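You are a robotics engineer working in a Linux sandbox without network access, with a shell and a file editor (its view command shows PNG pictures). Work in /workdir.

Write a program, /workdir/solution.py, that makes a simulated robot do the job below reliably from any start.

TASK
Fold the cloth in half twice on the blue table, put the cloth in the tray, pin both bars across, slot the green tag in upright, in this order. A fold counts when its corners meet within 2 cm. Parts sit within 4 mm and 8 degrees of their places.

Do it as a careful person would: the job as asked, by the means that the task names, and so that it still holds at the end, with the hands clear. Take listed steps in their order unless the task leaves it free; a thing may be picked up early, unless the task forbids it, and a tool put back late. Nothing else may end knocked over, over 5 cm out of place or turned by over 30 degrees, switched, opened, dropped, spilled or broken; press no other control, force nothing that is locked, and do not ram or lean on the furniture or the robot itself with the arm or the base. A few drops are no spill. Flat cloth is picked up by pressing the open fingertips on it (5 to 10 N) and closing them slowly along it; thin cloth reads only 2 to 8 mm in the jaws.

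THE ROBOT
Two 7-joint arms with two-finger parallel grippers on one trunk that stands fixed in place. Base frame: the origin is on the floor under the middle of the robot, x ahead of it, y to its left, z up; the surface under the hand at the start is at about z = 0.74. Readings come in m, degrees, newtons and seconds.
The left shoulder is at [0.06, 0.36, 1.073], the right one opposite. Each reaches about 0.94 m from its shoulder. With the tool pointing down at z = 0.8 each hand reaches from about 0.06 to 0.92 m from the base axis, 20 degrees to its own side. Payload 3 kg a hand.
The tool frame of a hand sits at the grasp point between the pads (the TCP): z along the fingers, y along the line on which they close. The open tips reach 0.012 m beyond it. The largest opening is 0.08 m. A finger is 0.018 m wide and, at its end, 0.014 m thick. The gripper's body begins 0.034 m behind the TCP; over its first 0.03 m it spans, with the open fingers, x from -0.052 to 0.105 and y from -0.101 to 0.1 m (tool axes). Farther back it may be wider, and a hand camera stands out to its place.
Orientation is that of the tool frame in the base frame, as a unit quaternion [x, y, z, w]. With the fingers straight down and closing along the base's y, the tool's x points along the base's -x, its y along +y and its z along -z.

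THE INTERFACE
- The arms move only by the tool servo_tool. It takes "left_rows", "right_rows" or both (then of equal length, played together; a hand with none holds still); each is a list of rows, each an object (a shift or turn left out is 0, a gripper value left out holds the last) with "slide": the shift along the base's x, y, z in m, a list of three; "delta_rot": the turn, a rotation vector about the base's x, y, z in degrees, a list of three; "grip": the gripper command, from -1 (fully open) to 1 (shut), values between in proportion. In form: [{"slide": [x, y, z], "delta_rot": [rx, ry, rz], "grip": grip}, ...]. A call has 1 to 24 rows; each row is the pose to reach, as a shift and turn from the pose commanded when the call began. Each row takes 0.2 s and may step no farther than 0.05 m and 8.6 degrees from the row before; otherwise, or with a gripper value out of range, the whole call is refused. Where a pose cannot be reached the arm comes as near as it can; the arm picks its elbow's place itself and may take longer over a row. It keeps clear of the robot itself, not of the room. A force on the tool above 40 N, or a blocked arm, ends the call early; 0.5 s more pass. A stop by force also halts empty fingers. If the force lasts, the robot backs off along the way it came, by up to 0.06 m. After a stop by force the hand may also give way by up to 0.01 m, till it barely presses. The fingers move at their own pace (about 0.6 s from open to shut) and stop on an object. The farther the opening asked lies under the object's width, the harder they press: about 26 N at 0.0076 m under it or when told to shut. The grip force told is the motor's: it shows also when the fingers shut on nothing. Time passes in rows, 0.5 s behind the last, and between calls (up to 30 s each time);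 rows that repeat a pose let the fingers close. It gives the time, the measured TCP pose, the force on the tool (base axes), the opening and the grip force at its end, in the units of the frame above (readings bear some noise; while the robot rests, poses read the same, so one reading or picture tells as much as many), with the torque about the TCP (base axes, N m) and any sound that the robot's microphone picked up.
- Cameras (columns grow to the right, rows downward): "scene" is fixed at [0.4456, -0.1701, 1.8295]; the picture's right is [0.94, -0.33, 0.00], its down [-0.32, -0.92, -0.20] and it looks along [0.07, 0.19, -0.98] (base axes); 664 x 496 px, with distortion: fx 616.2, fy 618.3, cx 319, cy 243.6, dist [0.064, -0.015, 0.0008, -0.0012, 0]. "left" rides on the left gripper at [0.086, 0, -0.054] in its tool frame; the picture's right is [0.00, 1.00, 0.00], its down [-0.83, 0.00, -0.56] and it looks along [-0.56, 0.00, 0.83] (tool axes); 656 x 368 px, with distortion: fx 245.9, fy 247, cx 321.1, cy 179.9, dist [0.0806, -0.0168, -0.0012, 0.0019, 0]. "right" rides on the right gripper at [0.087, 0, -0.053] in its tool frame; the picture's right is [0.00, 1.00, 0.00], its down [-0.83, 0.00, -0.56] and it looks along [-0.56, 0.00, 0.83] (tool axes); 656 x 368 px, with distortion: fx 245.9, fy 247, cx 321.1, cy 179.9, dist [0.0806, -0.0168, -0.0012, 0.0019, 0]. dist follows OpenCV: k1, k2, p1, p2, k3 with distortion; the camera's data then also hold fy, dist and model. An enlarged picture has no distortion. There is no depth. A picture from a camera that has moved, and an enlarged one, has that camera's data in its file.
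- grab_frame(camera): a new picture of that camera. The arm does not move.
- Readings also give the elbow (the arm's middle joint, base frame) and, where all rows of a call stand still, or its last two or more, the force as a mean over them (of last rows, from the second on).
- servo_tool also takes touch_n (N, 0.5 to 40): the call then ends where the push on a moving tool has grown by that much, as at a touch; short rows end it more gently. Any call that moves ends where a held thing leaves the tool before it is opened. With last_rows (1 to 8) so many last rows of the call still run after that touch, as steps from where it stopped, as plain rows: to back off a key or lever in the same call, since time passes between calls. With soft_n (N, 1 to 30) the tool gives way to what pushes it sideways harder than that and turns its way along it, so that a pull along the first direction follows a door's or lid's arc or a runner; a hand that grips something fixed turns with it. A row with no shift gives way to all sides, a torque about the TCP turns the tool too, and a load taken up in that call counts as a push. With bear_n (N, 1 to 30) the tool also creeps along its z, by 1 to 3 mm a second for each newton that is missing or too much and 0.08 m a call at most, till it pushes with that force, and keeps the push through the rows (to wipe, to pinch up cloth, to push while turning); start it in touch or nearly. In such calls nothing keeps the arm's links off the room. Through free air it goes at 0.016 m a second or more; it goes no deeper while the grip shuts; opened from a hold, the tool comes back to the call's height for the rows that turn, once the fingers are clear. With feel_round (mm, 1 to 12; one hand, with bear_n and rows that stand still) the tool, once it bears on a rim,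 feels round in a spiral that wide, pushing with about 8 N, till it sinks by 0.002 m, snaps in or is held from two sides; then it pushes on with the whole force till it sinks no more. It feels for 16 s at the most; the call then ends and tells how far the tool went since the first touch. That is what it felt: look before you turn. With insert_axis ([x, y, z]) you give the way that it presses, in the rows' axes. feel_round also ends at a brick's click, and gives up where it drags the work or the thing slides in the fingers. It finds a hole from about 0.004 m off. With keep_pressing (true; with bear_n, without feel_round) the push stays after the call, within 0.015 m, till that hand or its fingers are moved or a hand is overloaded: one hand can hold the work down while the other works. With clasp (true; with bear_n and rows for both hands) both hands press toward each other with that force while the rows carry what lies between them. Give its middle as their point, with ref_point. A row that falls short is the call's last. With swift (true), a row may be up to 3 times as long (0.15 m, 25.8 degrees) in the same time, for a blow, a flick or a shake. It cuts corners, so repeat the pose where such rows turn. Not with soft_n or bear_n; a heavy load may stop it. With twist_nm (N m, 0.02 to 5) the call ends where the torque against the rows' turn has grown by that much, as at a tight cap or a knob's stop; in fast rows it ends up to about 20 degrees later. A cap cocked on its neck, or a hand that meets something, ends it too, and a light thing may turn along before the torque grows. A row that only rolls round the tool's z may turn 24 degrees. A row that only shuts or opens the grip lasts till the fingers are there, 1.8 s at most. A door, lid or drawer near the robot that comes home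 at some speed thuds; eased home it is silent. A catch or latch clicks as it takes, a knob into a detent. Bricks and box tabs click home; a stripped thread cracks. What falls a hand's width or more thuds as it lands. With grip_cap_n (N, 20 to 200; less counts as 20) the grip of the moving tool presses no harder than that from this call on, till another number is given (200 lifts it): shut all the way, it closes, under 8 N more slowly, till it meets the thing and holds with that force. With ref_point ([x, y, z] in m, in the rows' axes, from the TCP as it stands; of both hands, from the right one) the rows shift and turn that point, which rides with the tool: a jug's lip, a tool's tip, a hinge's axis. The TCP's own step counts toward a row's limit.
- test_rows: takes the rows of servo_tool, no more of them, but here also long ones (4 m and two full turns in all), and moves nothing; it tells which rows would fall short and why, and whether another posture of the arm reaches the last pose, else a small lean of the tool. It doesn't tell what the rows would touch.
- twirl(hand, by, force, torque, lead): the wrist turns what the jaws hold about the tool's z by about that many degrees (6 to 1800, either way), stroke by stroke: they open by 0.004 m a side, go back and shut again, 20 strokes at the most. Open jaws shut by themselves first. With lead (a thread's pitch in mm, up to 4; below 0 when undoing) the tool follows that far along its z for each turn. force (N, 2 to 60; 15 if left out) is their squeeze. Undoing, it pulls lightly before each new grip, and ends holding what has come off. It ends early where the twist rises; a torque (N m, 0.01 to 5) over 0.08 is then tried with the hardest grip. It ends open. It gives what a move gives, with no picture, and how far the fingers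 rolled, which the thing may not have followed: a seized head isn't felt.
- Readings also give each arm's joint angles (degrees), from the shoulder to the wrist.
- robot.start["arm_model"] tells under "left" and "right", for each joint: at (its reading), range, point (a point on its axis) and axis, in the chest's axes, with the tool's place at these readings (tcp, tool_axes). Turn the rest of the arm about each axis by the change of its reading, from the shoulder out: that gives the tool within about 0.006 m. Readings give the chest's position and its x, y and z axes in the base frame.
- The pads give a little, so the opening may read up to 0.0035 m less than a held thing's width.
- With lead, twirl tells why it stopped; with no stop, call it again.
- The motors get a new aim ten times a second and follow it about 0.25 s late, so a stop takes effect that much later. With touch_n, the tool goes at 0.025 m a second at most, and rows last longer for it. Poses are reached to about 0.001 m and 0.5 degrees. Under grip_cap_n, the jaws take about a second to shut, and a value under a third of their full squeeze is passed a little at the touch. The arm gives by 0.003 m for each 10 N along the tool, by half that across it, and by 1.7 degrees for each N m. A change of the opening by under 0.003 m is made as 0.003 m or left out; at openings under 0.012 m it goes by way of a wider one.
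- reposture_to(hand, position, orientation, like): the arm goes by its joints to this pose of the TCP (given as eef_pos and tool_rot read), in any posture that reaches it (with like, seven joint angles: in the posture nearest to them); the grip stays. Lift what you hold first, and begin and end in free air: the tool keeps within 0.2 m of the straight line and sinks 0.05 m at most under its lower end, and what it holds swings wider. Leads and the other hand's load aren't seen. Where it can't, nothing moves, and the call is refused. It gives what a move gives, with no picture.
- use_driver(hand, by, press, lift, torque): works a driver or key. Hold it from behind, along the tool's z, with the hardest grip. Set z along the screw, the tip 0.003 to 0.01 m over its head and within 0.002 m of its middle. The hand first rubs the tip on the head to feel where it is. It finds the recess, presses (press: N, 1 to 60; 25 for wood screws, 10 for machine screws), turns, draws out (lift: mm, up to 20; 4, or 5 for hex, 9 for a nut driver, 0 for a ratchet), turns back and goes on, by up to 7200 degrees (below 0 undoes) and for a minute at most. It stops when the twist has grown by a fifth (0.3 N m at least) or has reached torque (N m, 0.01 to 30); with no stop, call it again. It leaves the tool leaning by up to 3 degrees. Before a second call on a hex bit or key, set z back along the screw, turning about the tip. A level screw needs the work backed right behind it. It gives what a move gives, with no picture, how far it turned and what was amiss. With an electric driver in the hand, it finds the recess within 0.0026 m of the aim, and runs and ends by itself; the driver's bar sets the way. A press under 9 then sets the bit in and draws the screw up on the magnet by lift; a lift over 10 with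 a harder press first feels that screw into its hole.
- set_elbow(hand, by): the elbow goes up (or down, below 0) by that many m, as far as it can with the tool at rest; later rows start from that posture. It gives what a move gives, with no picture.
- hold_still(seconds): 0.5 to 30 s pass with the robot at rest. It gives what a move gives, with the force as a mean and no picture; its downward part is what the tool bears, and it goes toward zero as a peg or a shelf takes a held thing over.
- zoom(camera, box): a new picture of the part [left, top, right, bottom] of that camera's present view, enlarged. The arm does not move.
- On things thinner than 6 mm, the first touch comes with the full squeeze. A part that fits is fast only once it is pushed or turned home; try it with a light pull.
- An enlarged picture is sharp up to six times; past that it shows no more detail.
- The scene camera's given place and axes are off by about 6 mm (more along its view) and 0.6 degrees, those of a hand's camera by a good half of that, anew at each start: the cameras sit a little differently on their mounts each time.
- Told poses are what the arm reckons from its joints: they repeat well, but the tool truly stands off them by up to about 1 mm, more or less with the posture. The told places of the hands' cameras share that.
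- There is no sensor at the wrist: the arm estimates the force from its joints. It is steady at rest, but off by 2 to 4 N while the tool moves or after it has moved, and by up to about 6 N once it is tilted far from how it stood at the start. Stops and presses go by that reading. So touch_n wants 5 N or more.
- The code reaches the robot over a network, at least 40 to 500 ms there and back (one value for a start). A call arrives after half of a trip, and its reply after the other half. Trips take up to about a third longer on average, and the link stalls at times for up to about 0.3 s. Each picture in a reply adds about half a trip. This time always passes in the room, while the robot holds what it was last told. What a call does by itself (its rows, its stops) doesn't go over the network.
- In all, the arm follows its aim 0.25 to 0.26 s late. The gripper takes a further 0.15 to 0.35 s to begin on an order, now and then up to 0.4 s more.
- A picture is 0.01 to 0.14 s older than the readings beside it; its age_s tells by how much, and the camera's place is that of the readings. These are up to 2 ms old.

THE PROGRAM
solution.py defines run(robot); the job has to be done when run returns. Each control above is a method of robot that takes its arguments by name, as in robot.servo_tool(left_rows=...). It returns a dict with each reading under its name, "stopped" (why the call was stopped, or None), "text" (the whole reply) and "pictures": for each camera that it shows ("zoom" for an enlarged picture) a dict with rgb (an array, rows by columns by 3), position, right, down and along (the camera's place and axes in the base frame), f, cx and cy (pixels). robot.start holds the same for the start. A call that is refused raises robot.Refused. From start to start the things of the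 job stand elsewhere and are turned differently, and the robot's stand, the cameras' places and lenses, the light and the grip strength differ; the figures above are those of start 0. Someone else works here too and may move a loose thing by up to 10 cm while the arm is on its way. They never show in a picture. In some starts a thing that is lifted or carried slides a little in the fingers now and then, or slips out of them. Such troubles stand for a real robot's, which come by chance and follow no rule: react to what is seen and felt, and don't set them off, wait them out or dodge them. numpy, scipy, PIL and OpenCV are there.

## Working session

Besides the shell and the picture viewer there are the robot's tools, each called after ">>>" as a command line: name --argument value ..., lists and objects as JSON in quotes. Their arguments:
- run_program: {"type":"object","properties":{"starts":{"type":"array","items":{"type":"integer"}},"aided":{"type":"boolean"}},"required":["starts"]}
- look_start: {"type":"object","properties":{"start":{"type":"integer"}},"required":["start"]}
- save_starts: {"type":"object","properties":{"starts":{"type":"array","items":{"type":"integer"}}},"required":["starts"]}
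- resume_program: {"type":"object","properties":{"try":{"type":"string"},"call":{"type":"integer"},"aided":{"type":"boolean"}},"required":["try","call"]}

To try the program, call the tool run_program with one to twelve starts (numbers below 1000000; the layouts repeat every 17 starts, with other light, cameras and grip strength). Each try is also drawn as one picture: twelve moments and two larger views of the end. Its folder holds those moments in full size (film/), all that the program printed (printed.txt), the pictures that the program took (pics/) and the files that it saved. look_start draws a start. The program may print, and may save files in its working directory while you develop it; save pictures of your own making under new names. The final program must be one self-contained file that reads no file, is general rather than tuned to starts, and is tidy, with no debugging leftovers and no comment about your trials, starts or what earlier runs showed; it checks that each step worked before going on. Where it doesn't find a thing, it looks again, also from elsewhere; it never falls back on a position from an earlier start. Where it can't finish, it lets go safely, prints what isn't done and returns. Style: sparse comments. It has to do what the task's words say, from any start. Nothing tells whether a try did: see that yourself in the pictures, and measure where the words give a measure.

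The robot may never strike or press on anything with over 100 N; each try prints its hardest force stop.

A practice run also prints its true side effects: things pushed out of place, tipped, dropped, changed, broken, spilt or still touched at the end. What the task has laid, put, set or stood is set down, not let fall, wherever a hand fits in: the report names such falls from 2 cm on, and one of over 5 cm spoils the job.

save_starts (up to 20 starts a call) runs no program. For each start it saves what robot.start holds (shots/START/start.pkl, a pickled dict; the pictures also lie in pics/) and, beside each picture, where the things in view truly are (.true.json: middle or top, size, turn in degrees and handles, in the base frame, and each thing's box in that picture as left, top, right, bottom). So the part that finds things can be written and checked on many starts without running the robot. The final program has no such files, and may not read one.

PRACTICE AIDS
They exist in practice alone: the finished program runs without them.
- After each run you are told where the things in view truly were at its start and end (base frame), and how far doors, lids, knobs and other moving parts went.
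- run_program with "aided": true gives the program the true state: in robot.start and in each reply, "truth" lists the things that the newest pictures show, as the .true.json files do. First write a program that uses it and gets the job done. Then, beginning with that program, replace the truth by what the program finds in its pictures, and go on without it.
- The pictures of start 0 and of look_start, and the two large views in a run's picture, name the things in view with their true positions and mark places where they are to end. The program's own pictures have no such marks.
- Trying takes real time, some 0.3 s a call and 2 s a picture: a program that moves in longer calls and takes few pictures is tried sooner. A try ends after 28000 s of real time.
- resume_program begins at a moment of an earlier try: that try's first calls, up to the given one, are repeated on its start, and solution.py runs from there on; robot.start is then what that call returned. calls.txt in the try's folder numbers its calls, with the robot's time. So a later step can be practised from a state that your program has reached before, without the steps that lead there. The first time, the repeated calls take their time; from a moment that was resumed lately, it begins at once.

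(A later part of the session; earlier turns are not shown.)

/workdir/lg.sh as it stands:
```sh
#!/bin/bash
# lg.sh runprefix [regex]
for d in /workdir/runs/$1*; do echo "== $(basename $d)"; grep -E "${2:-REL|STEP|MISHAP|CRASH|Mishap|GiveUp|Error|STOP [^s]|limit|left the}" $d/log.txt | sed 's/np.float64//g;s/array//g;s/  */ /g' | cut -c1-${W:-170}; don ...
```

>>> run_program --starts '[36,25,28,33,30,31,32,46]' --aided true

```text
start 36: the program ran to its end; ended at 226 s after 109 calls; force stops 0; side effects: ks bar is still touched; picture: runs/095_start36/film.png
truly, at the start (base frame, m): cloth middle [0.58, -0.229, 0.741], its own corners [[0.445, -0.042, 0.741], [0.446, -0.402, 0.742], [0.706, -0.411, 0.741], [0.705, -0.051, 0.741]], 100% lying open; blue table top [0.699, 0.215, 0.74], turned -90.0 degrees; tray top [0.595, 0.115, 0.744], turned -90.0 degrees; keeper bar middle [0.741, -0.248, 0.748], turned -88.0 degrees; keeper bar middle [0.829, -0.295, 0.748], turned 100.0 degrees; green tag middle [0.755, -0.07, 0.78], turned -90.0 degrees; brown mailer front wall middle [0.477, 0.61, 0.741], turned to 0.0 degrees (shut 90.0, open 0.0); brown mailer right front ear middle [0.478, 0.482, 0.741], turned to -0.0 degrees (shut 90.0, open 0.0); brown mailer middle [0.57, 0.61, 0.741], turned -90.0 degrees; brown mailer left front ear middle [0.478, 0.739, 0.741], turned to -0.0 degrees (shut 90.0, open 0.0); brown mailer right outer wall middle [0.57, 0.478, 0.741], turned to 0.0 degrees (shut 90.0, open 0.0); brown mailer right wall top middle [0.57, 0.445, 0.741], turned to 0.0 degrees (shut 90.0, open 0.0); brown mailer left outer wall middle [0.57, 0.743, 0.741], turned to 0.0 degrees (shut 90.0, open 0.0); brown mailer right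 inner wall middle [0.57, 0.414, 0.741], turned to 0.0 degrees (shut 90.0, open 0.0); brown mailer back wall middle [0.663, 0.61, 0.741], turned to -0.0 degrees (shut 90.0, open 0.0); brown mailer left wall top middle [0.57, 0.775, 0.741], turned to 0.0 degrees (shut 90.0, open 0.0)
truly, at the end (base frame, m): cloth middle [0.557, -0.202, 0.749], its own corners [[0.482, -0.143, 0.744], [0.479, -0.15, 0.743], [0.485, -0.138, 0.741], [0.476, -0.145, 0.745]], 24% lying open; blue table top [0.699, 0.215, 0.74], turned -90.0 degrees; tray top [0.595, 0.115, 0.744], turned -90.0 degrees; keeper bar middle [0.582, -0.257, 0.754], turned -90.0 degrees; keeper bar middle [0.829, -0.295, 0.748], turned 100.0 degrees; green tag middle [0.755, -0.07, 0.78], turned -90.0 degrees; red tag middle [0.815, -0.07, 0.78], turned -90.0 degrees; tray middle [0.589, 0.115, 0.767], turned -90.0 degrees; label roll middle [0.94, -0.305, 0.76], turned 90.0 degrees; label roll middle [0.948, -0.38, 0.76], turned 90.0 degrees; label roll middle [0.948, -0.23, 0.76], turned 90.0 degrees; label roll middle [0.94, -0.155, 0.76], turned 90.0 degrees
truly, parts that move: brown mailer front wall turns from 90 (shut) to 0 (open) degrees: 0 at the start, 0 to 0 on the way, 0 at the end; brown mailer right front ear turns from 90 (shut) to 0 (open) degrees: -0 at the start, -0 to -0 on the way, -0 at the end; brown mailer left front ear turns from 90 (shut) to 0 (open) degrees: -0 at the start, -0 to -0 on the way, -0 at the end; brown mailer right outer wall turns from 90 (shut) to 0 (open) degrees: 0 at the start, 0 to 0 on the way, 0 at the end; brown mailer right wall top turns from 90 (shut) to 0 (open) degrees: 0 at the start, 0 to 0 on the way, 0 at the end; brown mailer left outer wall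 turns from 90 (shut) to 0 (open) degrees: 0 at the start, 0 to 0 on the way, 0 at the end; brown mailer right inner wall turns from 90 (shut) to 0 (open) degrees: 0 at the start, 0 to 0 on the way, 0 at the end; brown mailer back wall turns from 90 (shut) to 0 (open) degrees: -0 at the start, -0 to -0 on the way, -0 at the end

start 25: the program ran to its end; ended at 262 s after 141 calls; force stops 0; side effects: ks bar is still touched; picture: runs/095_start25/film.png
truly, at the start (base frame, m): cloth middle [0.508, -0.187, 0.741], its own corners [[0.381, 0.005, 0.741], [0.367, -0.355, 0.742], [0.626, -0.373, 0.741], [0.64, -0.014, 0.741]], 100% lying open; blue table top [0.649, 0.265, 0.74], turned -90.0 degrees; tray top [0.545, 0.165, 0.744], turned -90.0 degrees; keeper bar middle [0.807, -0.222, 0.748], turned -88.0 degrees; keeper bar middle [0.74, -0.225, 0.748], turned -100.0 degrees; green tag middle [0.705, -0.02, 0.78], turned -90.0 degrees; tray middle [0.539, 0.165, 0.767], turned -90.0 degrees; binding roll middle [0.46, 0.365, 0.756], turned 90.0 degrees; swatch pad middle [0.6, 0.365, 0.752], turned -180.0 degrees; leaflet middle [0.843, 0.275, 0.873], turned -90.0 degrees; red tag middle [0.765, -0.02, 0.78], turned -90.0 degrees; brown mailer right inner wall middle [0.52, 0.464, 0.741], turned to 0.0 degrees (shut 90.0, open 0.0)
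truly, at the end (base frame, m): cloth middle [0.512, -0.148, 0.749], its own corners [[0.434, -0.087, 0.744], [0.43, -0.098, 0.743], [0.436, -0.084, 0.741], [0.433, -0.087, 0.746]], 25% lying open; blue table top [0.649, 0.265, 0.74], turned -90.0 degrees; tray top [0.545, 0.165, 0.744], turned -90.0 degrees; keeper bar middle [0.807, -0.222, 0.748], turned -88.0 degrees; keeper bar middle [0.542, -0.203, 0.755], turned -90.0 degrees; green tag middle [0.705, -0.02, 0.78], turned -90.0 degrees; red tag middle [0.765, -0.02, 0.78], turned -90.0 degrees; tray middle [0.539, 0.165, 0.767], turned -90.0 degrees; label roll middle [0.89, -0.255, 0.76], turned 90.0 degrees; label roll middle [0.898, -0.33, 0.76], turned 90.0 degrees; label roll middle [0.898, -0.18, 0.76], turned 90.0 degrees; label roll middle [0.89, -0.105, 0.76], turned 90.0 degrees
truly, parts that move: brown mailer right inner wall turns from 90 (shut) to 0 (open) degrees: 0 at the start, 0 to 0 on the way, 0 at the end; brown mailer right front ear turns from 90 (shut) to 0 (open) degrees: -0 at the start, -0 to -0 on the way, -0 at the end; brown mailer right wall top turns from 90 (shut) to 0 (open) degrees: 0 at the start, 0 to 0 on the way, 0 at the end; brown mailer right outer wall turns from 90 (shut) to 0 (open) degrees: 0 at the start, 0 to 0 on the way, 0 at the end; brown mailer right back ear turns from 90 (shut) to 0 (open) degrees: 0 at the start, 0 to 0 on the way, 0 at the end; brown mailer back wall turns from 90 (shut) to 0 (open) degrees: -0 at the start, -0 to -0 on the way, -0 at the end

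start 28: the program ran to its end; ended at 522 s after 251 calls; force stops 0; side effects: none; picture: runs/095_start28/film.png
truly, at the start (base frame, m): cloth middle [0.546, -0.108, 0.741], its own corners [[0.408, 0.076, 0.741], [0.415, -0.284, 0.742], [0.675, -0.287, 0.741], [0.668, 0.072, 0.741]], 100% lying open; blue table top [0.699, 0.365, 0.74], turned -90.0 degrees; tray top [0.595, 0.265, 0.744], turned -90.0 degrees; keeper bar middle [0.747, -0.086, 0.748], turned -95.0 degrees; keeper bar middle [0.883, -0.171, 0.748], turned 90.0 degrees; green tag middle [0.755, 0.08, 0.78], turned -90.0 degrees; blue t-shirt middle [0.514, -0.694, 0.786], its own corners (two of the hem, then the upper outer ends) [[0.612, -0.737, 0.742], [0.58, -0.718, 0.741], [0.611, -0.655, 0.77], [0.609, -0.668, 0.744]], the middle of its top edge [0.455, -0.673, 0.819], 13% lying open; tray middle [0.589, 0.265, 0.767], turned -90.0 degrees; binding roll middle [0.51, 0.465, 0.756], turned 90.0 degrees; swatch pad middle [0.65, 0.465, 0.752], turned -180.0 degrees; leaflet middle [0.893, 0.375, 0.873], turned -90.0 degrees; red tag middle [0.815, 0.08, 0.78], turned -90.0 degrees; brown mailer right inner wall middle [0.57, 0.563, 0.741], turned to 0.0 degrees (shut 90.0, open 0.0)
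truly, at the end (base frame, m): cloth middle [0.601, 0.271, 0.751], its own corners [[0.512, 0.332, 0.748], [0.517, 0.324, 0.747], [0.512, 0.327, 0.745], [0.521, 0.335, 0.749]], 28% lying open; blue table top [0.699, 0.365, 0.74], turned -90.0 degrees; tray top [0.594, 0.263, 0.744], turned -91.0 degrees; keeper bar middle [0.544, 0.264, 0.783], turned -91.0 degrees; keeper bar middle [0.644, 0.261, 0.783], turned 90.0 degrees; green tag middle [0.46, 0.265, 0.779], turned -91.0 degrees; binding roll middle [0.51, 0.465, 0.756], turned 90.0 degrees; brown mailer right front ear middle [0.478, 0.632, 0.741], turned to -0.0 degrees (shut 90.0, open 0.0); blue t-shirt middle [0.514, -0.694, 0.786], its own corners (two of the hem, then the upper outer ends) [[0.612, -0.737, 0.742], [0.58, -0.718, 0.741], [0.611, -0.655, 0.77], [0.609, -0.668, 0.744]], the middle of its top edge [0.455, -0.673, 0.819], 13% lying open; brown mailer right inner wall middle [0.57, 0.563, 0.741], turned to 0.0 degrees (shut 90.0, open 0.0); brown mailer right wall top middle [0.57, 0.595, 0.741], turned to 0.0 degrees (shut 90.0, open 0.0); brown mailer right outer wall middle [0.57, 0.627, 0.741], turned to 0.0 degrees (shut 90.0, open 0.0); swatch pad middle [0.65, 0.465, 0.752], turned -180.0 degrees; brown mailer front wall middle [0.477, 0.76, 0.741], turned to 0.0 degrees (shut 90.0, open 0.0); brown mailer right back ear middle [0.662, 0.632, 0.741], turned to 0.0 degrees (shut 90.0, open 0.0); tray middle [0.589, 0.263, 0.767], turned -91.0 degrees
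truly, parts that move: brown mailer right inner wall turns from 90 (shut) to 0 (open) degrees: 0 at the start, 0 to 0 on the way, 0 at the end; brown mailer right front ear turns from 90 (shut) to 0 (open) degrees: -0 at the start, -0 to -0 on the way, -0 at the end; brown mailer right wall top turns from 90 (shut) to 0 (open) degrees: 0 at the start, 0 to 0 on the way, 0 at the end; brown mailer right outer wall turns from 90 (shut) to 0 (open) degrees: 0 at the start, 0 to 0 on the way, 0 at the end; brown mailer front wall turns from 90 (shut) to 0 (open) degrees: 0 at the start, 0 to 0 on the way, 0 at the end; brown mailer right back ear turns from 90 (shut) to 0 (open) degrees: 0 at the start, 0 to 0 on the way, 0 at the end

start 33: the program ran to its end; ended at 126 s after 68 calls; force stops 0; side effects: none; picture: runs/095_start33/film.png
truly, at the start (base frame, m): cloth middle [0.53, -0.029, 0.741], its own corners [[0.395, 0.158, 0.741], [0.396, -0.202, 0.742], [0.656, -0.211, 0.741], [0.655, 0.149, 0.741]], 100% lying open; blue table top [0.649, 0.415, 0.74], turned -90.0 degrees; tray top [0.545, 0.315, 0.744], turned -90.0 degrees; keeper bar middle [0.819, -0.137, 0.748], turned 84.0 degrees; keeper bar middle [0.696, -0.076, 0.748], turned 87.0 degrees; green tag middle [0.705, 0.13, 0.78], turned -90.0 degrees; tray middle [0.539, 0.315, 0.767], turned -90.0 degrees; red tag middle [0.765, 0.13, 0.78], turned -90.0 degrees; binding roll middle [0.46, 0.515, 0.756], turned 90.0 degrees; label roll middle [0.89, -0.105, 0.76], turned 90.0 degrees; swatch pad middle [0.6, 0.515, 0.752], turned -180.0 degrees; label roll middle [0.898, -0.18, 0.76], turned 90.0 degrees; label roll middle [0.898, -0.03, 0.76], turned 90.0 degrees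; label roll middle [0.89, 0.045, 0.76], turned 90.0 degrees; leaflet middle [0.843, 0.425, 0.873], turned -90.0 degrees
truly, at the end (base frame, m): cloth middle [0.579, -0.031, 0.742], its own corners [[0.638, 0.156, 0.741], [0.638, -0.204, 0.741], [0.642, -0.212, 0.742], [0.636, 0.147, 0.743]], 53% lying open; blue table top [0.649, 0.415, 0.74], turned -90.0 degrees; tray top [0.545, 0.315, 0.744], turned -90.0 degrees; keeper bar middle [0.819, -0.137, 0.748], turned 84.0 degrees; keeper bar middle [0.391, -0.03, 0.748], turned 0.0 degrees; green tag middle [0.705, 0.13, 0.78], turned -90.0 degrees; binding roll middle [0.46, 0.515, 0.756], turned 90.0 degrees; brown mailer right inner wall middle [0.52, 0.614, 0.741], turned to 0.0 degrees (shut 90.0, open 0.0); swatch pad middle [0.6, 0.515, 0.752], turned -180.0 degrees; brown mailer right wall top middle [0.52, 0.645, 0.741], turned to 0.0 degrees (shut 90.0, open 0.0); brown mailer right front ear middle [0.428, 0.682, 0.741], turned to -0.0 degrees (shut 90.0, open 0.0); brown mailer right outer wall middle [0.52, 0.678, 0.741], turned to 0.0 degrees (shut 90.0, open 0.0); tray middle [0.539, 0.315, 0.767], turned -90.0 degrees; red tag middle [0.765, 0.13, 0.78], turned -90.0 degrees; brown mailer right back ear middle [0.611, 0.682, 0.741], turned to 0.0 degrees (shut 90.0, open 0.0); brown mailer front wall middle [0.427, 0.81, 0.741], turned to 0.0 degrees (shut 90.0, open 0.0)
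truly, parts that move: brown mailer right inner wall turns from 90 (shut) to 0 (open) degrees: 0 at the start, 0 to 0 on the way, 0 at the end; brown mailer right wall top turns from 90 (shut) to 0 (open) degrees: 0 at the start, 0 to 0 on the way, 0 at the end; brown mailer right front ear turns from 90 (shut) to 0 (open) degrees: -0 at the start, -0 to -0 on the way, -0 at the end; brown mailer right outer wall turns from 90 (shut) to 0 (open) degrees: 0 at the start, 0 to 0 on the way, 0 at the end; brown mailer right back ear turns from 90 (shut) to 0 (open) degrees: 0 at the start, 0 to 0 on the way, 0 at the end; brown mailer front wall turns from 90 (shut) to 0 (open) degrees: 0 at the start, 0 to 0 on the way, 0 at the end

start 30: the program ran to its end; ended at 538 s after 248 calls; force stops 0; side effects: none; picture: runs/095_start30/film.png
truly, at the start (base frame, m): cloth middle [0.51, -0.157, 0.741], its own corners [[0.377, 0.031, 0.741], [0.375, -0.329, 0.742], [0.635, -0.339, 0.741], [0.637, 0.02, 0.741]], 100% lying open; blue table top [0.649, 0.315, 0.74], turned -90.0 degrees; tray top [0.545, 0.215, 0.744], turned -90.0 degrees; keeper bar middle [0.697, -0.198, 0.748], turned -94.0 degrees; keeper bar middle [0.748, -0.159, 0.748], turned -92.0 degrees; green tag middle [0.705, 0.03, 0.78], turned -90.0 degrees; leaflet middle [0.843, 0.325, 0.873], turned -90.0 degrees; tray middle [0.539, 0.215, 0.767], turned -90.0 degrees; red tag middle [0.765, 0.03, 0.78], turned -90.0 degrees; swatch pad middle [0.6, 0.415, 0.752], turned -180.0 degrees; label roll middle [0.89, -0.205, 0.76], turned 90.0 degrees; label roll middle [0.898, -0.28, 0.76], turned 90.0 degrees; label roll middle [0.89, -0.055, 0.76], turned 90.0 degrees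; brown mailer right inner wall middle [0.52, 0.514, 0.741], turned to 0.0 degrees (shut 90.0, open 0.0); label roll middle [0.898, -0.13, 0.76], turned 90.0 degrees
truly, at the end (base frame, m): cloth middle [0.565, 0.21, 0.75], its own corners [[0.478, 0.275, 0.748], [0.481, 0.268, 0.746], [0.486, 0.273, 0.745], [0.49, 0.279, 0.75]], 27% lying open; blue table top [0.649, 0.315, 0.74], turned -90.0 degrees; tray top [0.545, 0.215, 0.744], turned -90.0 degrees; keeper bar middle [0.595, 0.214, 0.783], turned -89.0 degrees; keeper bar middle [0.494, 0.214, 0.783], turned -90.0 degrees; green tag middle [0.41, 0.214, 0.779], turned -90.0 degrees; binding roll middle [0.46, 0.415, 0.756], turned 90.0 degrees; brown mailer right front ear middle [0.428, 0.582, 0.741], turned to -0.0 degrees (shut 90.0, open 0.0); brown mailer right inner wall middle [0.52, 0.514, 0.741], turned to 0.0 degrees (shut 90.0, open 0.0); brown mailer right wall top middle [0.52, 0.545, 0.741], turned to 0.0 degrees (shut 90.0, open 0.0); brown mailer right outer wall middle [0.52, 0.578, 0.741], turned to 0.0 degrees (shut 90.0, open 0.0); swatch pad middle [0.6, 0.415, 0.752], turned -180.0 degrees; blue t-shirt middle [0.464, -0.744, 0.786], its own corners (two of the hem, then the upper outer ends) [[0.562, -0.786, 0.742], [0.53, -0.768, 0.741], [0.561, -0.704, 0.77], [0.56, -0.718, 0.744]], the middle of its top edge [0.405, -0.723, 0.819], 13% lying open; brown mailer front wall middle [0.427, 0.71, 0.741], turned to 0.0 degrees (shut 90.0, open 0.0); brown mailer right back ear middle [0.612, 0.582, 0.741], turned to 0.0 degrees (shut 90.0, open 0.0); brown mailer middle [0.52, 0.71, 0.741], turned -90.0 degrees
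truly, parts that move: brown mailer right inner wall turns from 90 (shut) to 0 (open) degrees: 0 at the start, 0 to 0 on the way, 0 at the end; brown mailer right front ear turns from 90 (shut) to 0 (open) degrees: -0 at the start, -0 to -0 on the way, -0 at the end; brown mailer right outer wall turns from 90 (shut) to 0 (open) degrees: 0 at the start, 0 to 0 on the way, 0 at the end; brown mailer front wall turns from 90 (shut) to 0 (open) degrees: 0 at the start, 0 to 0 on the way, 0 at the end; brown mailer right back ear turns from 90 (shut) to 0 (open) degrees: 0 at the start, 0 to 0 on the way, 0 at the end; brown mailer right lid wing turns from 90 (shut) to 0 (open) degrees: 0 at the start, 0 to 0 on the way, 0 at the end; brown mailer right wall top turns from 90 (shut) to 0 (open) degrees: 0 at the start, 0 to 0 on the way, 0 at the end

start 31: the program ran to its end; ended at 236 s after 108 calls; force stops 0; side effects: ks bar is still touched; picture: runs/095_start31/film.png
truly, at the start (base frame, m): cloth middle [0.53, -0.129, 0.741], its own corners [[0.395, 0.058, 0.741], [0.396, -0.302, 0.742], [0.656, -0.311, 0.741], [0.655, 0.049, 0.741]], 100% lying open; blue table top [0.649, 0.315, 0.74], turned -90.0 degrees; tray top [0.545, 0.215, 0.744], turned -90.0 degrees; keeper bar middle [0.713, -0.155, 0.748], turned 91.0 degrees; keeper bar middle [0.816, -0.103, 0.748], turned -80.0 degrees; green tag middle [0.705, 0.03, 0.78], turned -90.0 degrees; tray middle [0.539, 0.215, 0.767], turned -90.0 degrees; red tag middle [0.765, 0.03, 0.78], turned -90.0 degrees; leaflet middle [0.843, 0.325, 0.873], turned -90.0 degrees; swatch pad middle [0.6, 0.415, 0.752], turned -180.0 degrees; binding roll middle [0.46, 0.415, 0.756],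 turned 90.0 degrees; brown mailer right inner wall middle [0.52, 0.514, 0.741], turned to 0.0 degrees (shut 90.0, open 0.0); label roll middle [0.89, -0.055, 0.76], turned 90.0 degrees; brown mailer right wall top middle [0.52, 0.545, 0.741], turned to 0.0 degrees (shut 90.0, open 0.0)
truly, at the end (base frame, m): cloth middle [0.501, -0.082, 0.749], its own corners [[0.426, -0.02, 0.744], [0.42, -0.032, 0.743], [0.423, -0.021, 0.741], [0.427, -0.018, 0.745]], 25% lying open; keeper bar middle [0.532, -0.135, 0.755], turned 90.0 degrees; keeper bar middle [0.816, -0.103, 0.748], turned -80.0 degrees; green tag middle [0.705, 0.03, 0.78], turned -90.0 degrees; red tag middle [0.765, 0.03, 0.78], turned -90.0 degrees; tray middle [0.539, 0.215, 0.767], turned -90.0 degrees; label roll middle [0.89, -0.205, 0.76], turned 90.0 degrees; label roll middle [0.898, -0.28, 0.76], turned 90.0 degrees; label roll middle [0.898, -0.13, 0.76], turned 90.0 degrees; label roll middle [0.89, -0.055, 0.76], turned 90.0 degrees
truly, parts that move: brown mailer right inner wall turns from 90 (shut) to 0 (open) degrees: 0 at the start, 0 to 0 on the way, 0 at the end; brown mailer right wall top turns from 90 (shut) to 0 (open) degrees: 0 at the start, 0 to 0 on the way, 0 at the end; brown mailer right front ear turns from 90 (shut) to 0 (open) degrees: -0 at the start, -0 to -0 on the way, -0 at the end; brown mailer right back ear turns from 90 (shut) to 0 (open) degrees: 0 at the start, 0 to 0 on the way, 0 at the end; brown mailer right lid wing turns from 90 (shut) to 0 (open) degrees: 0 at the start, 0 to 0 on the way, 0 at the end; brown mailer right outer wall turns from 90 (shut) to 0 (open) degrees: 0 at the start, 0 to 0 on the way, 0 at the end; brown mailer front wall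 turns from 90 (shut) to 0 (open) degrees: 0 at the start, 0 to 0 on the way, 0 at the end; brown mailer back wall turns from 90 (shut) to 0 (open) degrees: -0 at the start, -0 to -0 on the way, -0 at the end

start 32: the program ran to its end; ended at 214 s after 108 calls; force stops 0; side effects: ks bar is still touched; picture: runs/095_start32/film.png
truly, at the start (base frame, m): cloth middle [0.515, -0.112, 0.741], its own corners [[0.381, 0.075, 0.741], [0.38, -0.285, 0.742], [0.64, -0.294, 0.741], [0.641, 0.065, 0.741]], 100% lying open; blue table top [0.649, 0.315, 0.74], turned -90.0 degrees; tray top [0.545, 0.215, 0.744], turned -90.0 degrees; keeper bar middle [0.759, -0.182, 0.748], turned -85.0 degrees; keeper bar middle [0.824, -0.205, 0.748], turned 93.0 degrees; green tag middle [0.705, 0.03, 0.78], turned -90.0 degrees; tray middle [0.539, 0.215, 0.767], turned -90.0 degrees; leaflet middle [0.843, 0.325, 0.873], turned -90.0 degrees; red tag middle [0.765, 0.03, 0.78], turned -90.0 degrees; swatch pad middle [0.6, 0.415, 0.752], turned -180.0 degrees; binding roll middle [0.46, 0.415, 0.756], turned 90.0 degrees; brown mailer right inner wall middle [0.52, 0.514, 0.741], turned to 0.0 degrees (shut 90.0, open 0.0); label roll middle [0.898, -0.28, 0.76], turned 90.0 degrees
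truly, at the end (base frame, m): cloth middle [0.498, -0.082, 0.749], its own corners [[0.404, -0.024, 0.741], [0.417, -0.039, 0.742], [0.419, -0.027, 0.741], [0.415, -0.021, 0.747]], 27% lying open; blue table top [0.649, 0.315, 0.74], turned -90.0 degrees; tray top [0.545, 0.215, 0.744], turned -90.0 degrees; keeper bar middle [0.52, -0.137, 0.755], turned -90.0 degrees; keeper bar middle [0.824, -0.205, 0.748], turned 93.0 degrees; green tag middle [0.705, 0.03, 0.78], turned -90.0 degrees; red tag middle [0.765, 0.03, 0.78], turned -90.0 degrees; tray middle [0.539, 0.215, 0.767], turned -90.0 degrees; label roll middle [0.89, -0.205, 0.76], turned 90.0 degrees; label roll middle [0.898, -0.28, 0.76], turned 90.0 degrees; label roll middle [0.898, -0.13, 0.76], turned 90.0 degrees; label roll middle [0.89, -0.055, 0.76], turned 90.0 degrees
truly, parts that move: brown mailer right inner wall turns from 90 (shut) to 0 (open) degrees: 0 at the start, 0 to 0 on the way, 0 at the end; brown mailer right wall top turns from 90 (shut) to 0 (open) degrees: 0 at the start, 0 to 0 on the way, 0 at the end; brown mailer right outer wall turns from 90 (shut) to 0 (open) degrees: 0 at the start, 0 to 0 on the way, 0 at the end; brown mailer right back ear turns from 90 (shut) to 0 (open) degrees: 0 at the start, 0 to 0 on the way, 0 at the end; brown mailer back wall turns from 90 (shut) to 0 (open) degrees: -0 at the start, -0 to -0 on the way, -0 at the end; brown mailer right lid wing turns from 90 (shut) to 0 (open) degrees: 0 at the start, 0 to 0 on the way, 0 at the end; brown mailer right front ear turns from 90 (shut) to 0 (open) degrees: -0 at the start, -0 to -0 on the way, -0 at the end

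start 46: the program ran to its end; ended at 437 s after 246 calls; force stops 0; side effects: none; picture: runs/095_start46/film.png
truly, at the start (base frame, m): cloth middle [0.523, -0.094, 0.741], its own corners [[0.38, 0.086, 0.741], [0.397, -0.273, 0.742], [0.657, -0.269, 0.741], [0.64, 0.089, 0.741]], 100% lying open; blue table top [0.649, 0.365, 0.74], turned -90.0 degrees; tray top [0.545, 0.265, 0.744], turned -90.0 degrees; keeper bar middle [0.699, -0.15, 0.748], turned -96.0 degrees; keeper bar middle [0.804, -0.018, 0.748], turned -91.0 degrees; green tag middle [0.705, 0.08, 0.78], turned -90.0 degrees; tray middle [0.539, 0.265, 0.767], turned -90.0 degrees; swatch pad middle [0.6, 0.465, 0.752], turned -180.0 degrees; leaflet middle [0.843, 0.375, 0.873], turned -90.0 degrees; brown mailer right inner wall middle [0.52, 0.564, 0.741], turned to 0.0 degrees (shut 90.0, open 0.0); brown mailer right wall top middle [0.52, 0.595, 0.741], turned to 0.0 degrees (shut 90.0, open 0.0); red tag middle [0.765, 0.08, 0.78], turned -90.0 degrees; brown mailer right back ear middle [0.612, 0.632, 0.741], turned to 0.0 degrees (shut 90.0, open 0.0); brown mailer right outer wall middle [0.52, 0.628, 0.741], turned to 0.0 degrees (shut 90.0, open 0.0)
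truly, at the end (base frame, m): cloth middle [0.581, 0.238, 0.753], its own corners [[0.518, 0.311, 0.748], [0.503, 0.306, 0.746], [0.512, 0.317, 0.745], [0.516, 0.311, 0.75]], 27% lying open; blue table top [0.649, 0.365, 0.74], turned -90.0 degrees; tray top [0.545, 0.264, 0.744], turned -90.0 degrees; keeper bar middle [0.596, 0.263, 0.783], turned -90.0 degrees; keeper bar middle [0.496, 0.263, 0.783], turned -90.0 degrees; green tag middle [0.41, 0.263, 0.779], turned -90.0 degrees; binding roll middle [0.46, 0.465, 0.756], turned 90.0 degrees; brown mailer right inner wall middle [0.52, 0.564, 0.741], turned to 0.0 degrees (shut 90.0, open 0.0); blue t-shirt middle [0.464, -0.694, 0.786], its own corners (two of the hem, then the upper outer ends) [[0.562, -0.736, 0.742], [0.53, -0.718, 0.741], [0.561, -0.654, 0.77], [0.56, -0.668, 0.744]], the middle of its top edge [0.405, -0.673, 0.819], 13% lying open; brown mailer right front ear middle [0.428, 0.632, 0.741], turned to -0.0 degrees (shut 90.0, open 0.0); brown mailer right wall top middle [0.52, 0.595, 0.741], turned to 0.0 degrees (shut 90.0, open 0.0); brown mailer right outer wall middle [0.52, 0.628, 0.741], turned to 0.0 degrees (shut 90.0, open 0.0); swatch pad middle [0.6, 0.465, 0.752], turned -180.0 degrees; brown mailer right back ear middle [0.612, 0.632, 0.741], turned to 0.0 degrees (shut 90.0, open 0.0); brown mailer front wall middle [0.427, 0.76, 0.741], turned to 0.0 degrees (shut 90.0, open 0.0); tray middle [0.539, 0.264, 0.767], turned -90.0 degrees
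truly, parts that move: brown mailer right inner wall turns from 90 (shut) to 0 (open) degrees: 0 at the start, 0 to 0 on the way, 0 at the end; brown mailer right wall top turns from 90 (shut) to 0 (open) degrees: 0 at the start, 0 to 0 on the way, 0 at the end; brown mailer right back ear turns from 90 (shut) to 0 (open) degrees: 0 at the start, 0 to 0 on the way, 0 at the end; brown mailer right outer wall turns from 90 (shut) to 0 (open) degrees: 0 at the start, 0 to 0 on the way, 0 at the end; brown mailer right lid wing turns from 90 (shut) to 0 (open) degrees: 0 at the start, 0 to 0 on the way, 0 at the end; brown mailer back wall turns from 90 (shut) to 0 (open) degrees: -0 at the start, -0 to -0 on the way, -0 at the end; brown mailer right front ear turns from 90 (shut) to 0 (open) degrees: -0 at the start, -0 to -0 on the way, -0 at the end; brown mailer front wall turns from 90 (shut) to 0 (open) degrees: 0 at the start, 0 to 0 on the way, 0 at the end
```

```bash
cd /workdir && W=130 ./lg.sh 095 "MISHAP|CRASH|STOP [^s]|estimate|REL free|REL END|rod in tray"
```

```text
== 095_start25
 85.2 MISHAP lay_out_rod the fingers met something above the bar
 115.7 mv r [ 307. -179.7 809.9] w39.5 F[ 0 0 -1] J[-17 4 40 168 -63 6 84] STOP out of reach
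 115.7 STOP ["right hand out of reach, approached as far as the arm can: row 3 (row 3: the arm would meet the robot's body; short 
 115.7 MISHAP lay_out_rod out of reach
 262.2 mv l [ 531.6 -126.4 867.4] w44.2 F[1 0 0] J[ 32 36 15 101 -7 40 -42] STOP out of reach
 262.2 STOP ['left hand out of reach, approached as far as the arm can: row 1 (row 1: the arm would meet the other arm; short by 0
 262.2 CRASH width) | ~~~~~~~~~^^^^^^^^^^^^^^^^^^^^^^^^^^^^^^^^^^^^^^^^^^^^^^^^^^^^^^^^^^^^^^^^^^^^^^^^^^^^^^^^^^^^ | for t in sha
== 095_start28
 103.7 MISHAP lay_out_rod the bar was moved
 267.1 REL free x -106 -107 -112 -108 | u 197 200 190 205 | L 17 19 20 22 | GAP 16 top 0.781 p28
 267.1 REL estimate 16.6
 323.1 REL rod in tray [ 4. -130. 37.] 10
 330.6 REL free x -91 -97 -92 -97 | u 199 197 190 193 | L 46 47 48 50 | GAP 9 top 0.799 p36
 330.6 REL estimate 8.3
 337.5 REL free x -88 -97 -92 -97 | u 391 388 380 383 | L 45 46 47 49 | GAP 13 top 0.778 p37
 337.5 REL estimate 11.4
 521.5 REL END x -840 -837 -829 -832 | u 100 91 96 91 | L 301 302 303 305 | GAP 13 top 0.775 p53
== 095_start30
 206.2 MISHAP lift_strip stopped in row 5 (right hand): the held thing left the tool; the commanded pose is now the measured one
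 292.2 REL free x -96 -94 -101 -96 | u 196 200 193 209 | L 17 19 20 22 | GAP 17 top 0.777 p28
 292.2 REL estimate 17.4
 359.6 REL rod in tray [ 24. -145. 37.] 6
 368.2 REL free x -90 -96 -92 -87 | u 209 205 199 205 | L 48 49 51 52 | GAP 11 top 0.803 p38
 368.2 REL estimate 8.5
 375.4 REL free x -84 -96 -93 -88 | u 401 396 389 395 | L 47 49 51 52 | GAP 16 top 0.779 p39
 375.4 REL estimate 13.2
 537.3 REL END x -782 -778 -771 -776 | u 73 61 64 69 | L 300 302 304 305 | GAP 15 top 0.774 p54
== 095_start31
 235.9 mv l [521.3 -60.3 868.9] w44.6 F[ 1 -2 -1] J[ 27 28 15 114 -4 35 -47] STOP out of reach
 235.9 STOP ['left hand out of reach, approached as far as the arm can: row 1 (row 1: the arm would meet the other arm; short by 0
 235.9 CRASH width) | ~~~~~~~~~^^^^^^^^^^^^^^^^^^^^^^^^^^^^^^^^^^^^^^^^^^^^^^^^^^^^^^^^^^^^^^^^^^^^^^^^^^^^^^^^^^^^ | for t in sha
== 095_start32
 213.8 mv l [510.5 -60. 873.5] w43.7 F[-1 1 0] J[ 28 26 15 116 -4 35 -46] STOP out of reach
 213.8 STOP ['left hand out of reach, approached as far as the arm can: row 1 (row 1: the arm would meet the other arm; short by 0
 213.8 CRASH width) | ~~~~~~~~~^^^^^^^^^^^^^^^^^^^^^^^^^^^^^^^^^^^^^^^^^^^^^^^^^^^^^^^^^^^^^^^^^^^^^^^^^^^^^^^^^^^^ | for t in sha
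== 095_start33
 125.3 CRASH ~~~~^^ | File "solution.py", line 1198, in hang_on_rod | self.attempt(self.lay_out_rod, "right") | ~~~~~~~~~~~~^^^^^^
== 095_start36
 226.1 mv l [ 572.4 -181.6 872.2] w44.3 F[0 0 0] J[ 34 47 15 80 -9 50 -40] STOP out of reach
 226.1 STOP ['left hand out of reach, approached as far as the arm can: row 1 (row 1: the arm would meet the other arm; short by 0
 226.1 CRASH width) | ~~~~~~~~~^^^^^^^^^^^^^^^^^^^^^^^^^^^^^^^^^^^^^^^^^^^^^^^^^^^^^^^^^^^^^^^^^^^^^^^^^^^^^^^^^^^^ | for t in sha
== 095_start46
 208.5 REL free x -90 -101 -96 -93 | u 208 207 193 208 | L 18 20 20 22 | GAP 16 top 0.783 p25
 208.5 REL estimate 15.1
 263.2 REL rod in tray [ 39. -158. 37.] -8
 269.6 REL free x -71 -69 -81 -71 | u 210 207 203 214 | L 63 65 67 68 | GAP 15 top 0.819 p35
 269.6 REL estimate 16.8
 275.5 REL free x -66 -64 -78 -69 | u 398 397 393 404 | L 62 64 66 67 | GAP 15 top 0.789 p36
 275.5 REL estimate 16.8
 304.8 MISHAP <lambda> the bar was missed
 436.9 REL END x -815 -815 -810 -821 | u 96 98 83 92 | L 300 302 304 305 | GAP 16 top 0.781 p53
```

```bash
cd /workdir && wc -l src/*.py && cat src/a_base.py src/d_arms.py
```

```text
  143 src/a_base.py
  142 src/b_see.py
  257 src/c_find.py
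  151 src/d_arms.py
   77 src/dbg.py
  675 src/e_job.py
   14 src/f_run.py
 1459 total
"""Fold a cloth twice, lay it in the tray, pin both bars across it and slot the green tag in.

The second fold is made over one of the bars, which then carries the cloth to the tray.
"""
import re
from contextlib import suppress
from itertools import permutations

import cv2
import numpy as np
from scipy.ndimage import map_coordinates, median_filter
from scipy.optimize import least_squares
from scipy.spatial.transform import Rotation

X, Y, Z = np.eye(3)
HANDS = ("left", "right")
SIDE = {"left": 1, "right": -1}
SHOULDER = {"left": np.array([0.06, 0.36, 1.073]), "right": np.array([0.06, -0.36, 1.073])}
CAMERA = np.array([0.086, 0, -0.054])
FINGER_ROW = 228
STRETCH = 0.70

TABLE = 0.74
CLOTH = (0.26, 0.36)
BAR = (0.25, 0.022)
BAR_HEIGHT = 0.016
HOLE = 0.113
BAR_GRIP = TABLE + 0.0145
BAR_PITCH = -6
ROD_GRIP = 0.085
ROD_LEAD = 0.017
SPAN = 0.16
EDGE = 0.195
LEGS = 0.33
HANG = 0.965
MEET = 0.02
SLACKS = (0, 0.001, 0.002, 0.003)
TRAY = (0.257, 0.207)
RIM = TABLE + 0.035
PINS = (-0.05, 0.05)
POCKET = -0.135
TAG = (0.05, 0.07)
TAG_THICKNESS = 0.004
TAG_TOP = TABLE + 0.075
TAG_GRIP = TAG_TOP - 0.012


class GiveUp(Exception):
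    """The job cannot be finished."""


class Mishap(Exception):
    """A move did not go as planned; the step may be tried again."""


def vec(*values):
    return np.array(values, float)


def unit(v):
    return v / np.linalg.norm(v)


def level(p, z):
    return vec(p[0], p[1], z)


def heading(yaw):
    return vec(np.cos(np.radians(yaw)), np.sin(np.radians(yaw)), 0)


def bearing(v):
    return float(np.degrees(np.arctan2(v[1], v[0])))


def wrap(angle, period=360):
    return (angle + period / 2) % period - period / 2


def spin(axis, angle):
    return Rotation.from_rotvec(axis * angle, degrees=True)


def facing(yaw, pitch=0.0):
    """Fingers down and closing across `yaw`; the camera rides behind, and rises with `pitch`."""
    return spin(Z, yaw) * spin(Y, pitch + 180)


def yaw_of(turn):
    return bearing(turn.apply(Y)) - 90


def wrist_yaw(hand, turn):
    """The yaw of a turn, counted within the range that this wrist can sweep."""
    centre = -90 if hand == "left" else 70
    return centre + wrap(yaw_of(turn) - centre)


def opposed(hand, course, pitch):
    """The turn with which the hands face each other, the right one looking along `course`."""
    return facing(course - 180 * (hand == "left"), pitch)


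def walk(offsets, step):
    """Evenly spaced points along a chain of offsets from the origin."""
    chain = np.array([np.zeros(3), *offsets])
    way = np.r_[0, np.cumsum(np.linalg.norm(np.diff(chain, axis=0), axis=1))]
    marks = np.linspace(0, way[-1], int(np.ceil(way[-1] / step)) + 1)[1:]
    return np.transpose([np.interp(marks, way, part) for part in chain.T])


def opening(width):
    return float(np.clip(1 - width / 0.04, -1, 1))


def outside(a, b, size):
    """Signed distance from the outline of a centred rectangle."""
    return np.maximum(np.abs(a) - size[0] / 2, np.abs(b) - size[1] / 2)


def gap_to(points, thing, size):
    """Signed distance from the outline of a thing, given as (middle, heading)."""
    offset = points - thing[0]
    return outside(offset @ heading(thing[1]), offset @ heading(thing[1] + 90), size)


def stretch(hand, position, turn):
    """How far the wrist is from the shoulder in this pose."""
    along = turn.apply(Z)
    offset = position - 0.207 * along - SHOULDER[hand]
    return float(np.hypot(offset @ along, np.linalg.norm(np.cross(offset, along)) - 0.088))


def leaning(hand, position, turn, pivot, axis=None, most=40):
    """The pose, swung about the pivot no further than it takes to bring it within reach."""
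    outward = np.cross(level(pivot - SHOULDER[hand], 0), Z)
    axis = unit(outward) if axis is None else axis * np.sign(axis @ outward)
    for angle in range(most + 1):
        swing = spin(axis, angle)
        pose = pivot + swing.apply(position - pivot), swing * turn
        if stretch(hand, *pose) <= STRETCH:
            break
    return pose


class Arms:
    """Moves and cameras, in poses of the base frame."""

    def __init__(self, robot):
        self.robot, self.reading = robot, robot.start
        self.aim = {hand: self.pose(hand) for hand in HANDS}
        self.mount = {hand: np.zeros(6) for hand in HANDS}

    def pose(self, hand):
        return vec(*self.reading[hand + "_eef_pos"]), Rotation.from_quat(self.reading[hand + "_tool_rot"])

    def width(self, hand):
        return self.reading[hand + "_grip_width"]

    def holds(self, hand):
        return self.reading[hand + "_grip_force"] > 5 and self.width(hand) > 0.001

    def play(self, paths, **options):
        """Runs rows of (position, turn, width or None); True if a touch ended them."""
        first, alarms = 0, 0
        while first < len(next(iter(paths.values()))):
            rows = {hand: path[first:first + 24] for hand, path in paths.items()}
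            orders = {hand + "_rows": [self.row(hand, *row) for row in rows[hand]] for hand in rows}
            self.reading = self.robot.servo_tool(**orders, **options)
            stop = self.reading["stopped"] or ("out of reach" if "out of reach" in self.reading["text"] else "")
            for hand in rows:
                self.aim[hand] = self.pose(hand) if stop or "bear_n" in options else rows[hand][-1][:2]
            moved(self, rows, stop)  # dbg
            # Cloth that shifts in the jaws is reported as lost, though they still read its thickness.
            alarm = re.search(r"row (\d+) \((\w+) hand\): the held thing left", stop)
            if alarm and self.width(alarm[2]) > 0.001 and alarms < 4:
                first, alarms = first + int(alarm[1]) - 1, alarms + 1
            elif "as much as was asked" in stop:
                return True
            elif stop:
                raise Mishap(stop)
            else:
                first += 24
        return False

    def row(self, hand, position, turn, width):
        start, start_turn = self.aim[hand]
        row = {"slide": (position - start).tolist(),
               "delta_rot": (turn * start_turn.inv()).as_rotvec(degrees=True).tolist()}
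        return row if width is None else dict(row, grip=opening(width))

    def move(self, goals, step=0.04, width=None, rest=0, **options):
        """Takes hands straight to their (position, turn), never twisting a wrist the short way past its stop."""
        legs, count = {}, 1
        for hand, (position, turn) in goals.items():
            start, start_turn = self.aim[hand]
            yaws = wrist_yaw(hand, start_turn), wrist_yaw(hand, turn)
            tilt = spin(Z, -yaws[0]) * start_turn
            change = (spin(Z, -yaws[1]) * turn * tilt.inv()).as_rotvec(degrees=True)
            legs[hand] = (start, position - start, yaws[0], yaws[1] - yaws[0], tilt, change)
            count = max(count, np.linalg.norm(position - start) / step,
                        (abs(yaws[1] - yaws[0]) + np.linalg.norm(change)) / 8)
        shares = list(np.linspace(0, 1, int(np.ceil(count)) + 1)[1:]) + [1] * rest
        return self.play({hand: [(start + t * way, spin(Z, yaw + t * twist) * spin(change, t) * tilt, width)
                                 for t in shares]
                          for hand, (start, way, yaw, twist, tilt, change) in legs.items()}, **options)

    def go(self, hand, position, turn=None, **options):
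        return self.move({hand: (position, self.aim[hand][1] if turn is None else turn)}, **options)

    def shift(self, hands, way, **options):
        return self.move({hand: (self.aim[hand][0] + way, self.aim[hand][1]) for hand in hands}, **options)

    def trace(self, hands, offsets, step=0.012):
        """Shifts hands at an even pace through a chain of offsets from where they are."""
        self.play({hand: [(self.aim[hand][0] + point, self.aim[hand][1], None) for point in walk(offsets, step)]
                   for hand in hands})

    def between(self):
        return (self.aim["left"][0] + self.aim["right"][0]) / 2

    def swing(self, hands, start, goal, angle, step=0.02, pace=4):
        """Gently carries a point of what the hands hold from start to goal, turning it about the upright."""
        angle = wrap(angle)
        count = int(np.pi / 2 * max(np.linalg.norm(goal - start) / step, abs(angle) / pace, 2))
        paths = {hand: [] for hand in hands}
        for t in [*(0.5 - 0.5 * np.cos(np.linspace(0, np.pi, count + 2)[1:])), 1, 1]:
            for hand in hands:
                position, turn = self.aim[hand]
                point = start + t * (goal - start) + spin(Z, t * angle).apply(position - start)
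                paths[hand].append((*leaning(hand, point, spin(Z, t * angle) * turn, point), None))
        self.play(paths)

    def grip(self, hands, widths, **options):
        self.play({hand: [(*self.aim[hand], width) for width in widths] for hand in hands}, **options)

    def rise(self, hand, height):
        position, turn = self.aim[hand]
        if position[2] < height - 0.005:
            self.go(hand, level(position, height), step=0.025)

    def let_go(self, *hands):
        """Sets down what the hands hold, and lifts them off it."""
        held = [hand for hand in hands if self.holds(hand)]
        drop = min((self.aim[hand][0][2] - BAR_GRIP for hand in held), default=0)
        if drop > 0.005:
            with suppress(Mishap):
                self.shift(held, -drop * Z, step=0.005, touch_n=8)
        for hand in hands:
            with suppress(Mishap):
                self.grip([hand], [np.clip(self.width(hand) + 0.012, 0.034, 0.08)] * 2)
            with suppress(Mishap):
                self.rise(hand, 0.88)

    def home(self, *hands):
        for hand in hands:
            self.rise(hand, 0.92)
        self.move({hand: (vec(0.42, SHOULDER[hand][1] * 1.4, 1.05), facing(0)) for hand in hands}, width=0.08)
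        for hand in hands:
            self.settle(hand)

    def view(self, camera, fingers=True):
        reply = self.robot.grab_frame(camera=camera)
        picture = reply["pictures"][camera]
        saw(self, camera, reply)  # dbg
        if camera == "scene":
            return View(picture)
        return View(picture, self.mount[camera], self.width(camera) if fingers else np.inf)

    def zoom(self, hand, row):
        """An enlarged view round the middle of this row of the hand's picture."""
        reply = self.robot.zoom(camera=hand, box=[200, row - 70, 440, row + 70])
        saw(self, hand, reply, "z")  # dbg
        return View(reply["pictures"]["zoom"], self.mount[hand])

    def settle(self, hand, pace=360):
        """Brings the elbow back over the line from shoulder to tool, where the joints have most room."""
        position, turn = self.aim[hand]
        joints, out = vec(*self.reading[hand + "_joint angles"]), bearing(position - SHOULDER[hand])
        change = vec(-SIDE[hand] * out, 0, 0, joints[3], 0, 45, SIDE[hand] * (wrist_yaw(hand, turn) - out)) - joints
        drift = np.abs(change[[0, 2, 4]]).max()
        for share in np.linspace(0, 1, int(np.ceil((drift - 15) / pace)) + 1)[1:] if drift > 15 else ():
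            with suppress(self.robot.Refused):
                self.reading = self.robot.reposture_to(hand=hand, position=position.tolist(), orientation=turn.as_quat().tolist(),
                                                       like=(joints + share * change).tolist())
                moved(self, [hand], "settle")  # dbg

    def look(self, hand, target, yaw, pitch, distance, close=False, **options):
        """A view of the target by the hand's camera, which faces along `yaw`."""
        turn, slant = facing(yaw, pitch), np.radians(25 - pitch)
        eye = target + distance * (Z * np.cos(slant) - heading(yaw) * np.sin(slant))
        self.rise(hand, 0.88)
        self.go(hand, *leaning(hand, eye - turn.apply(CAMERA), turn, target), rest=1, **options)
        return self.zoom(hand, 140) if close else self.view(hand)
```

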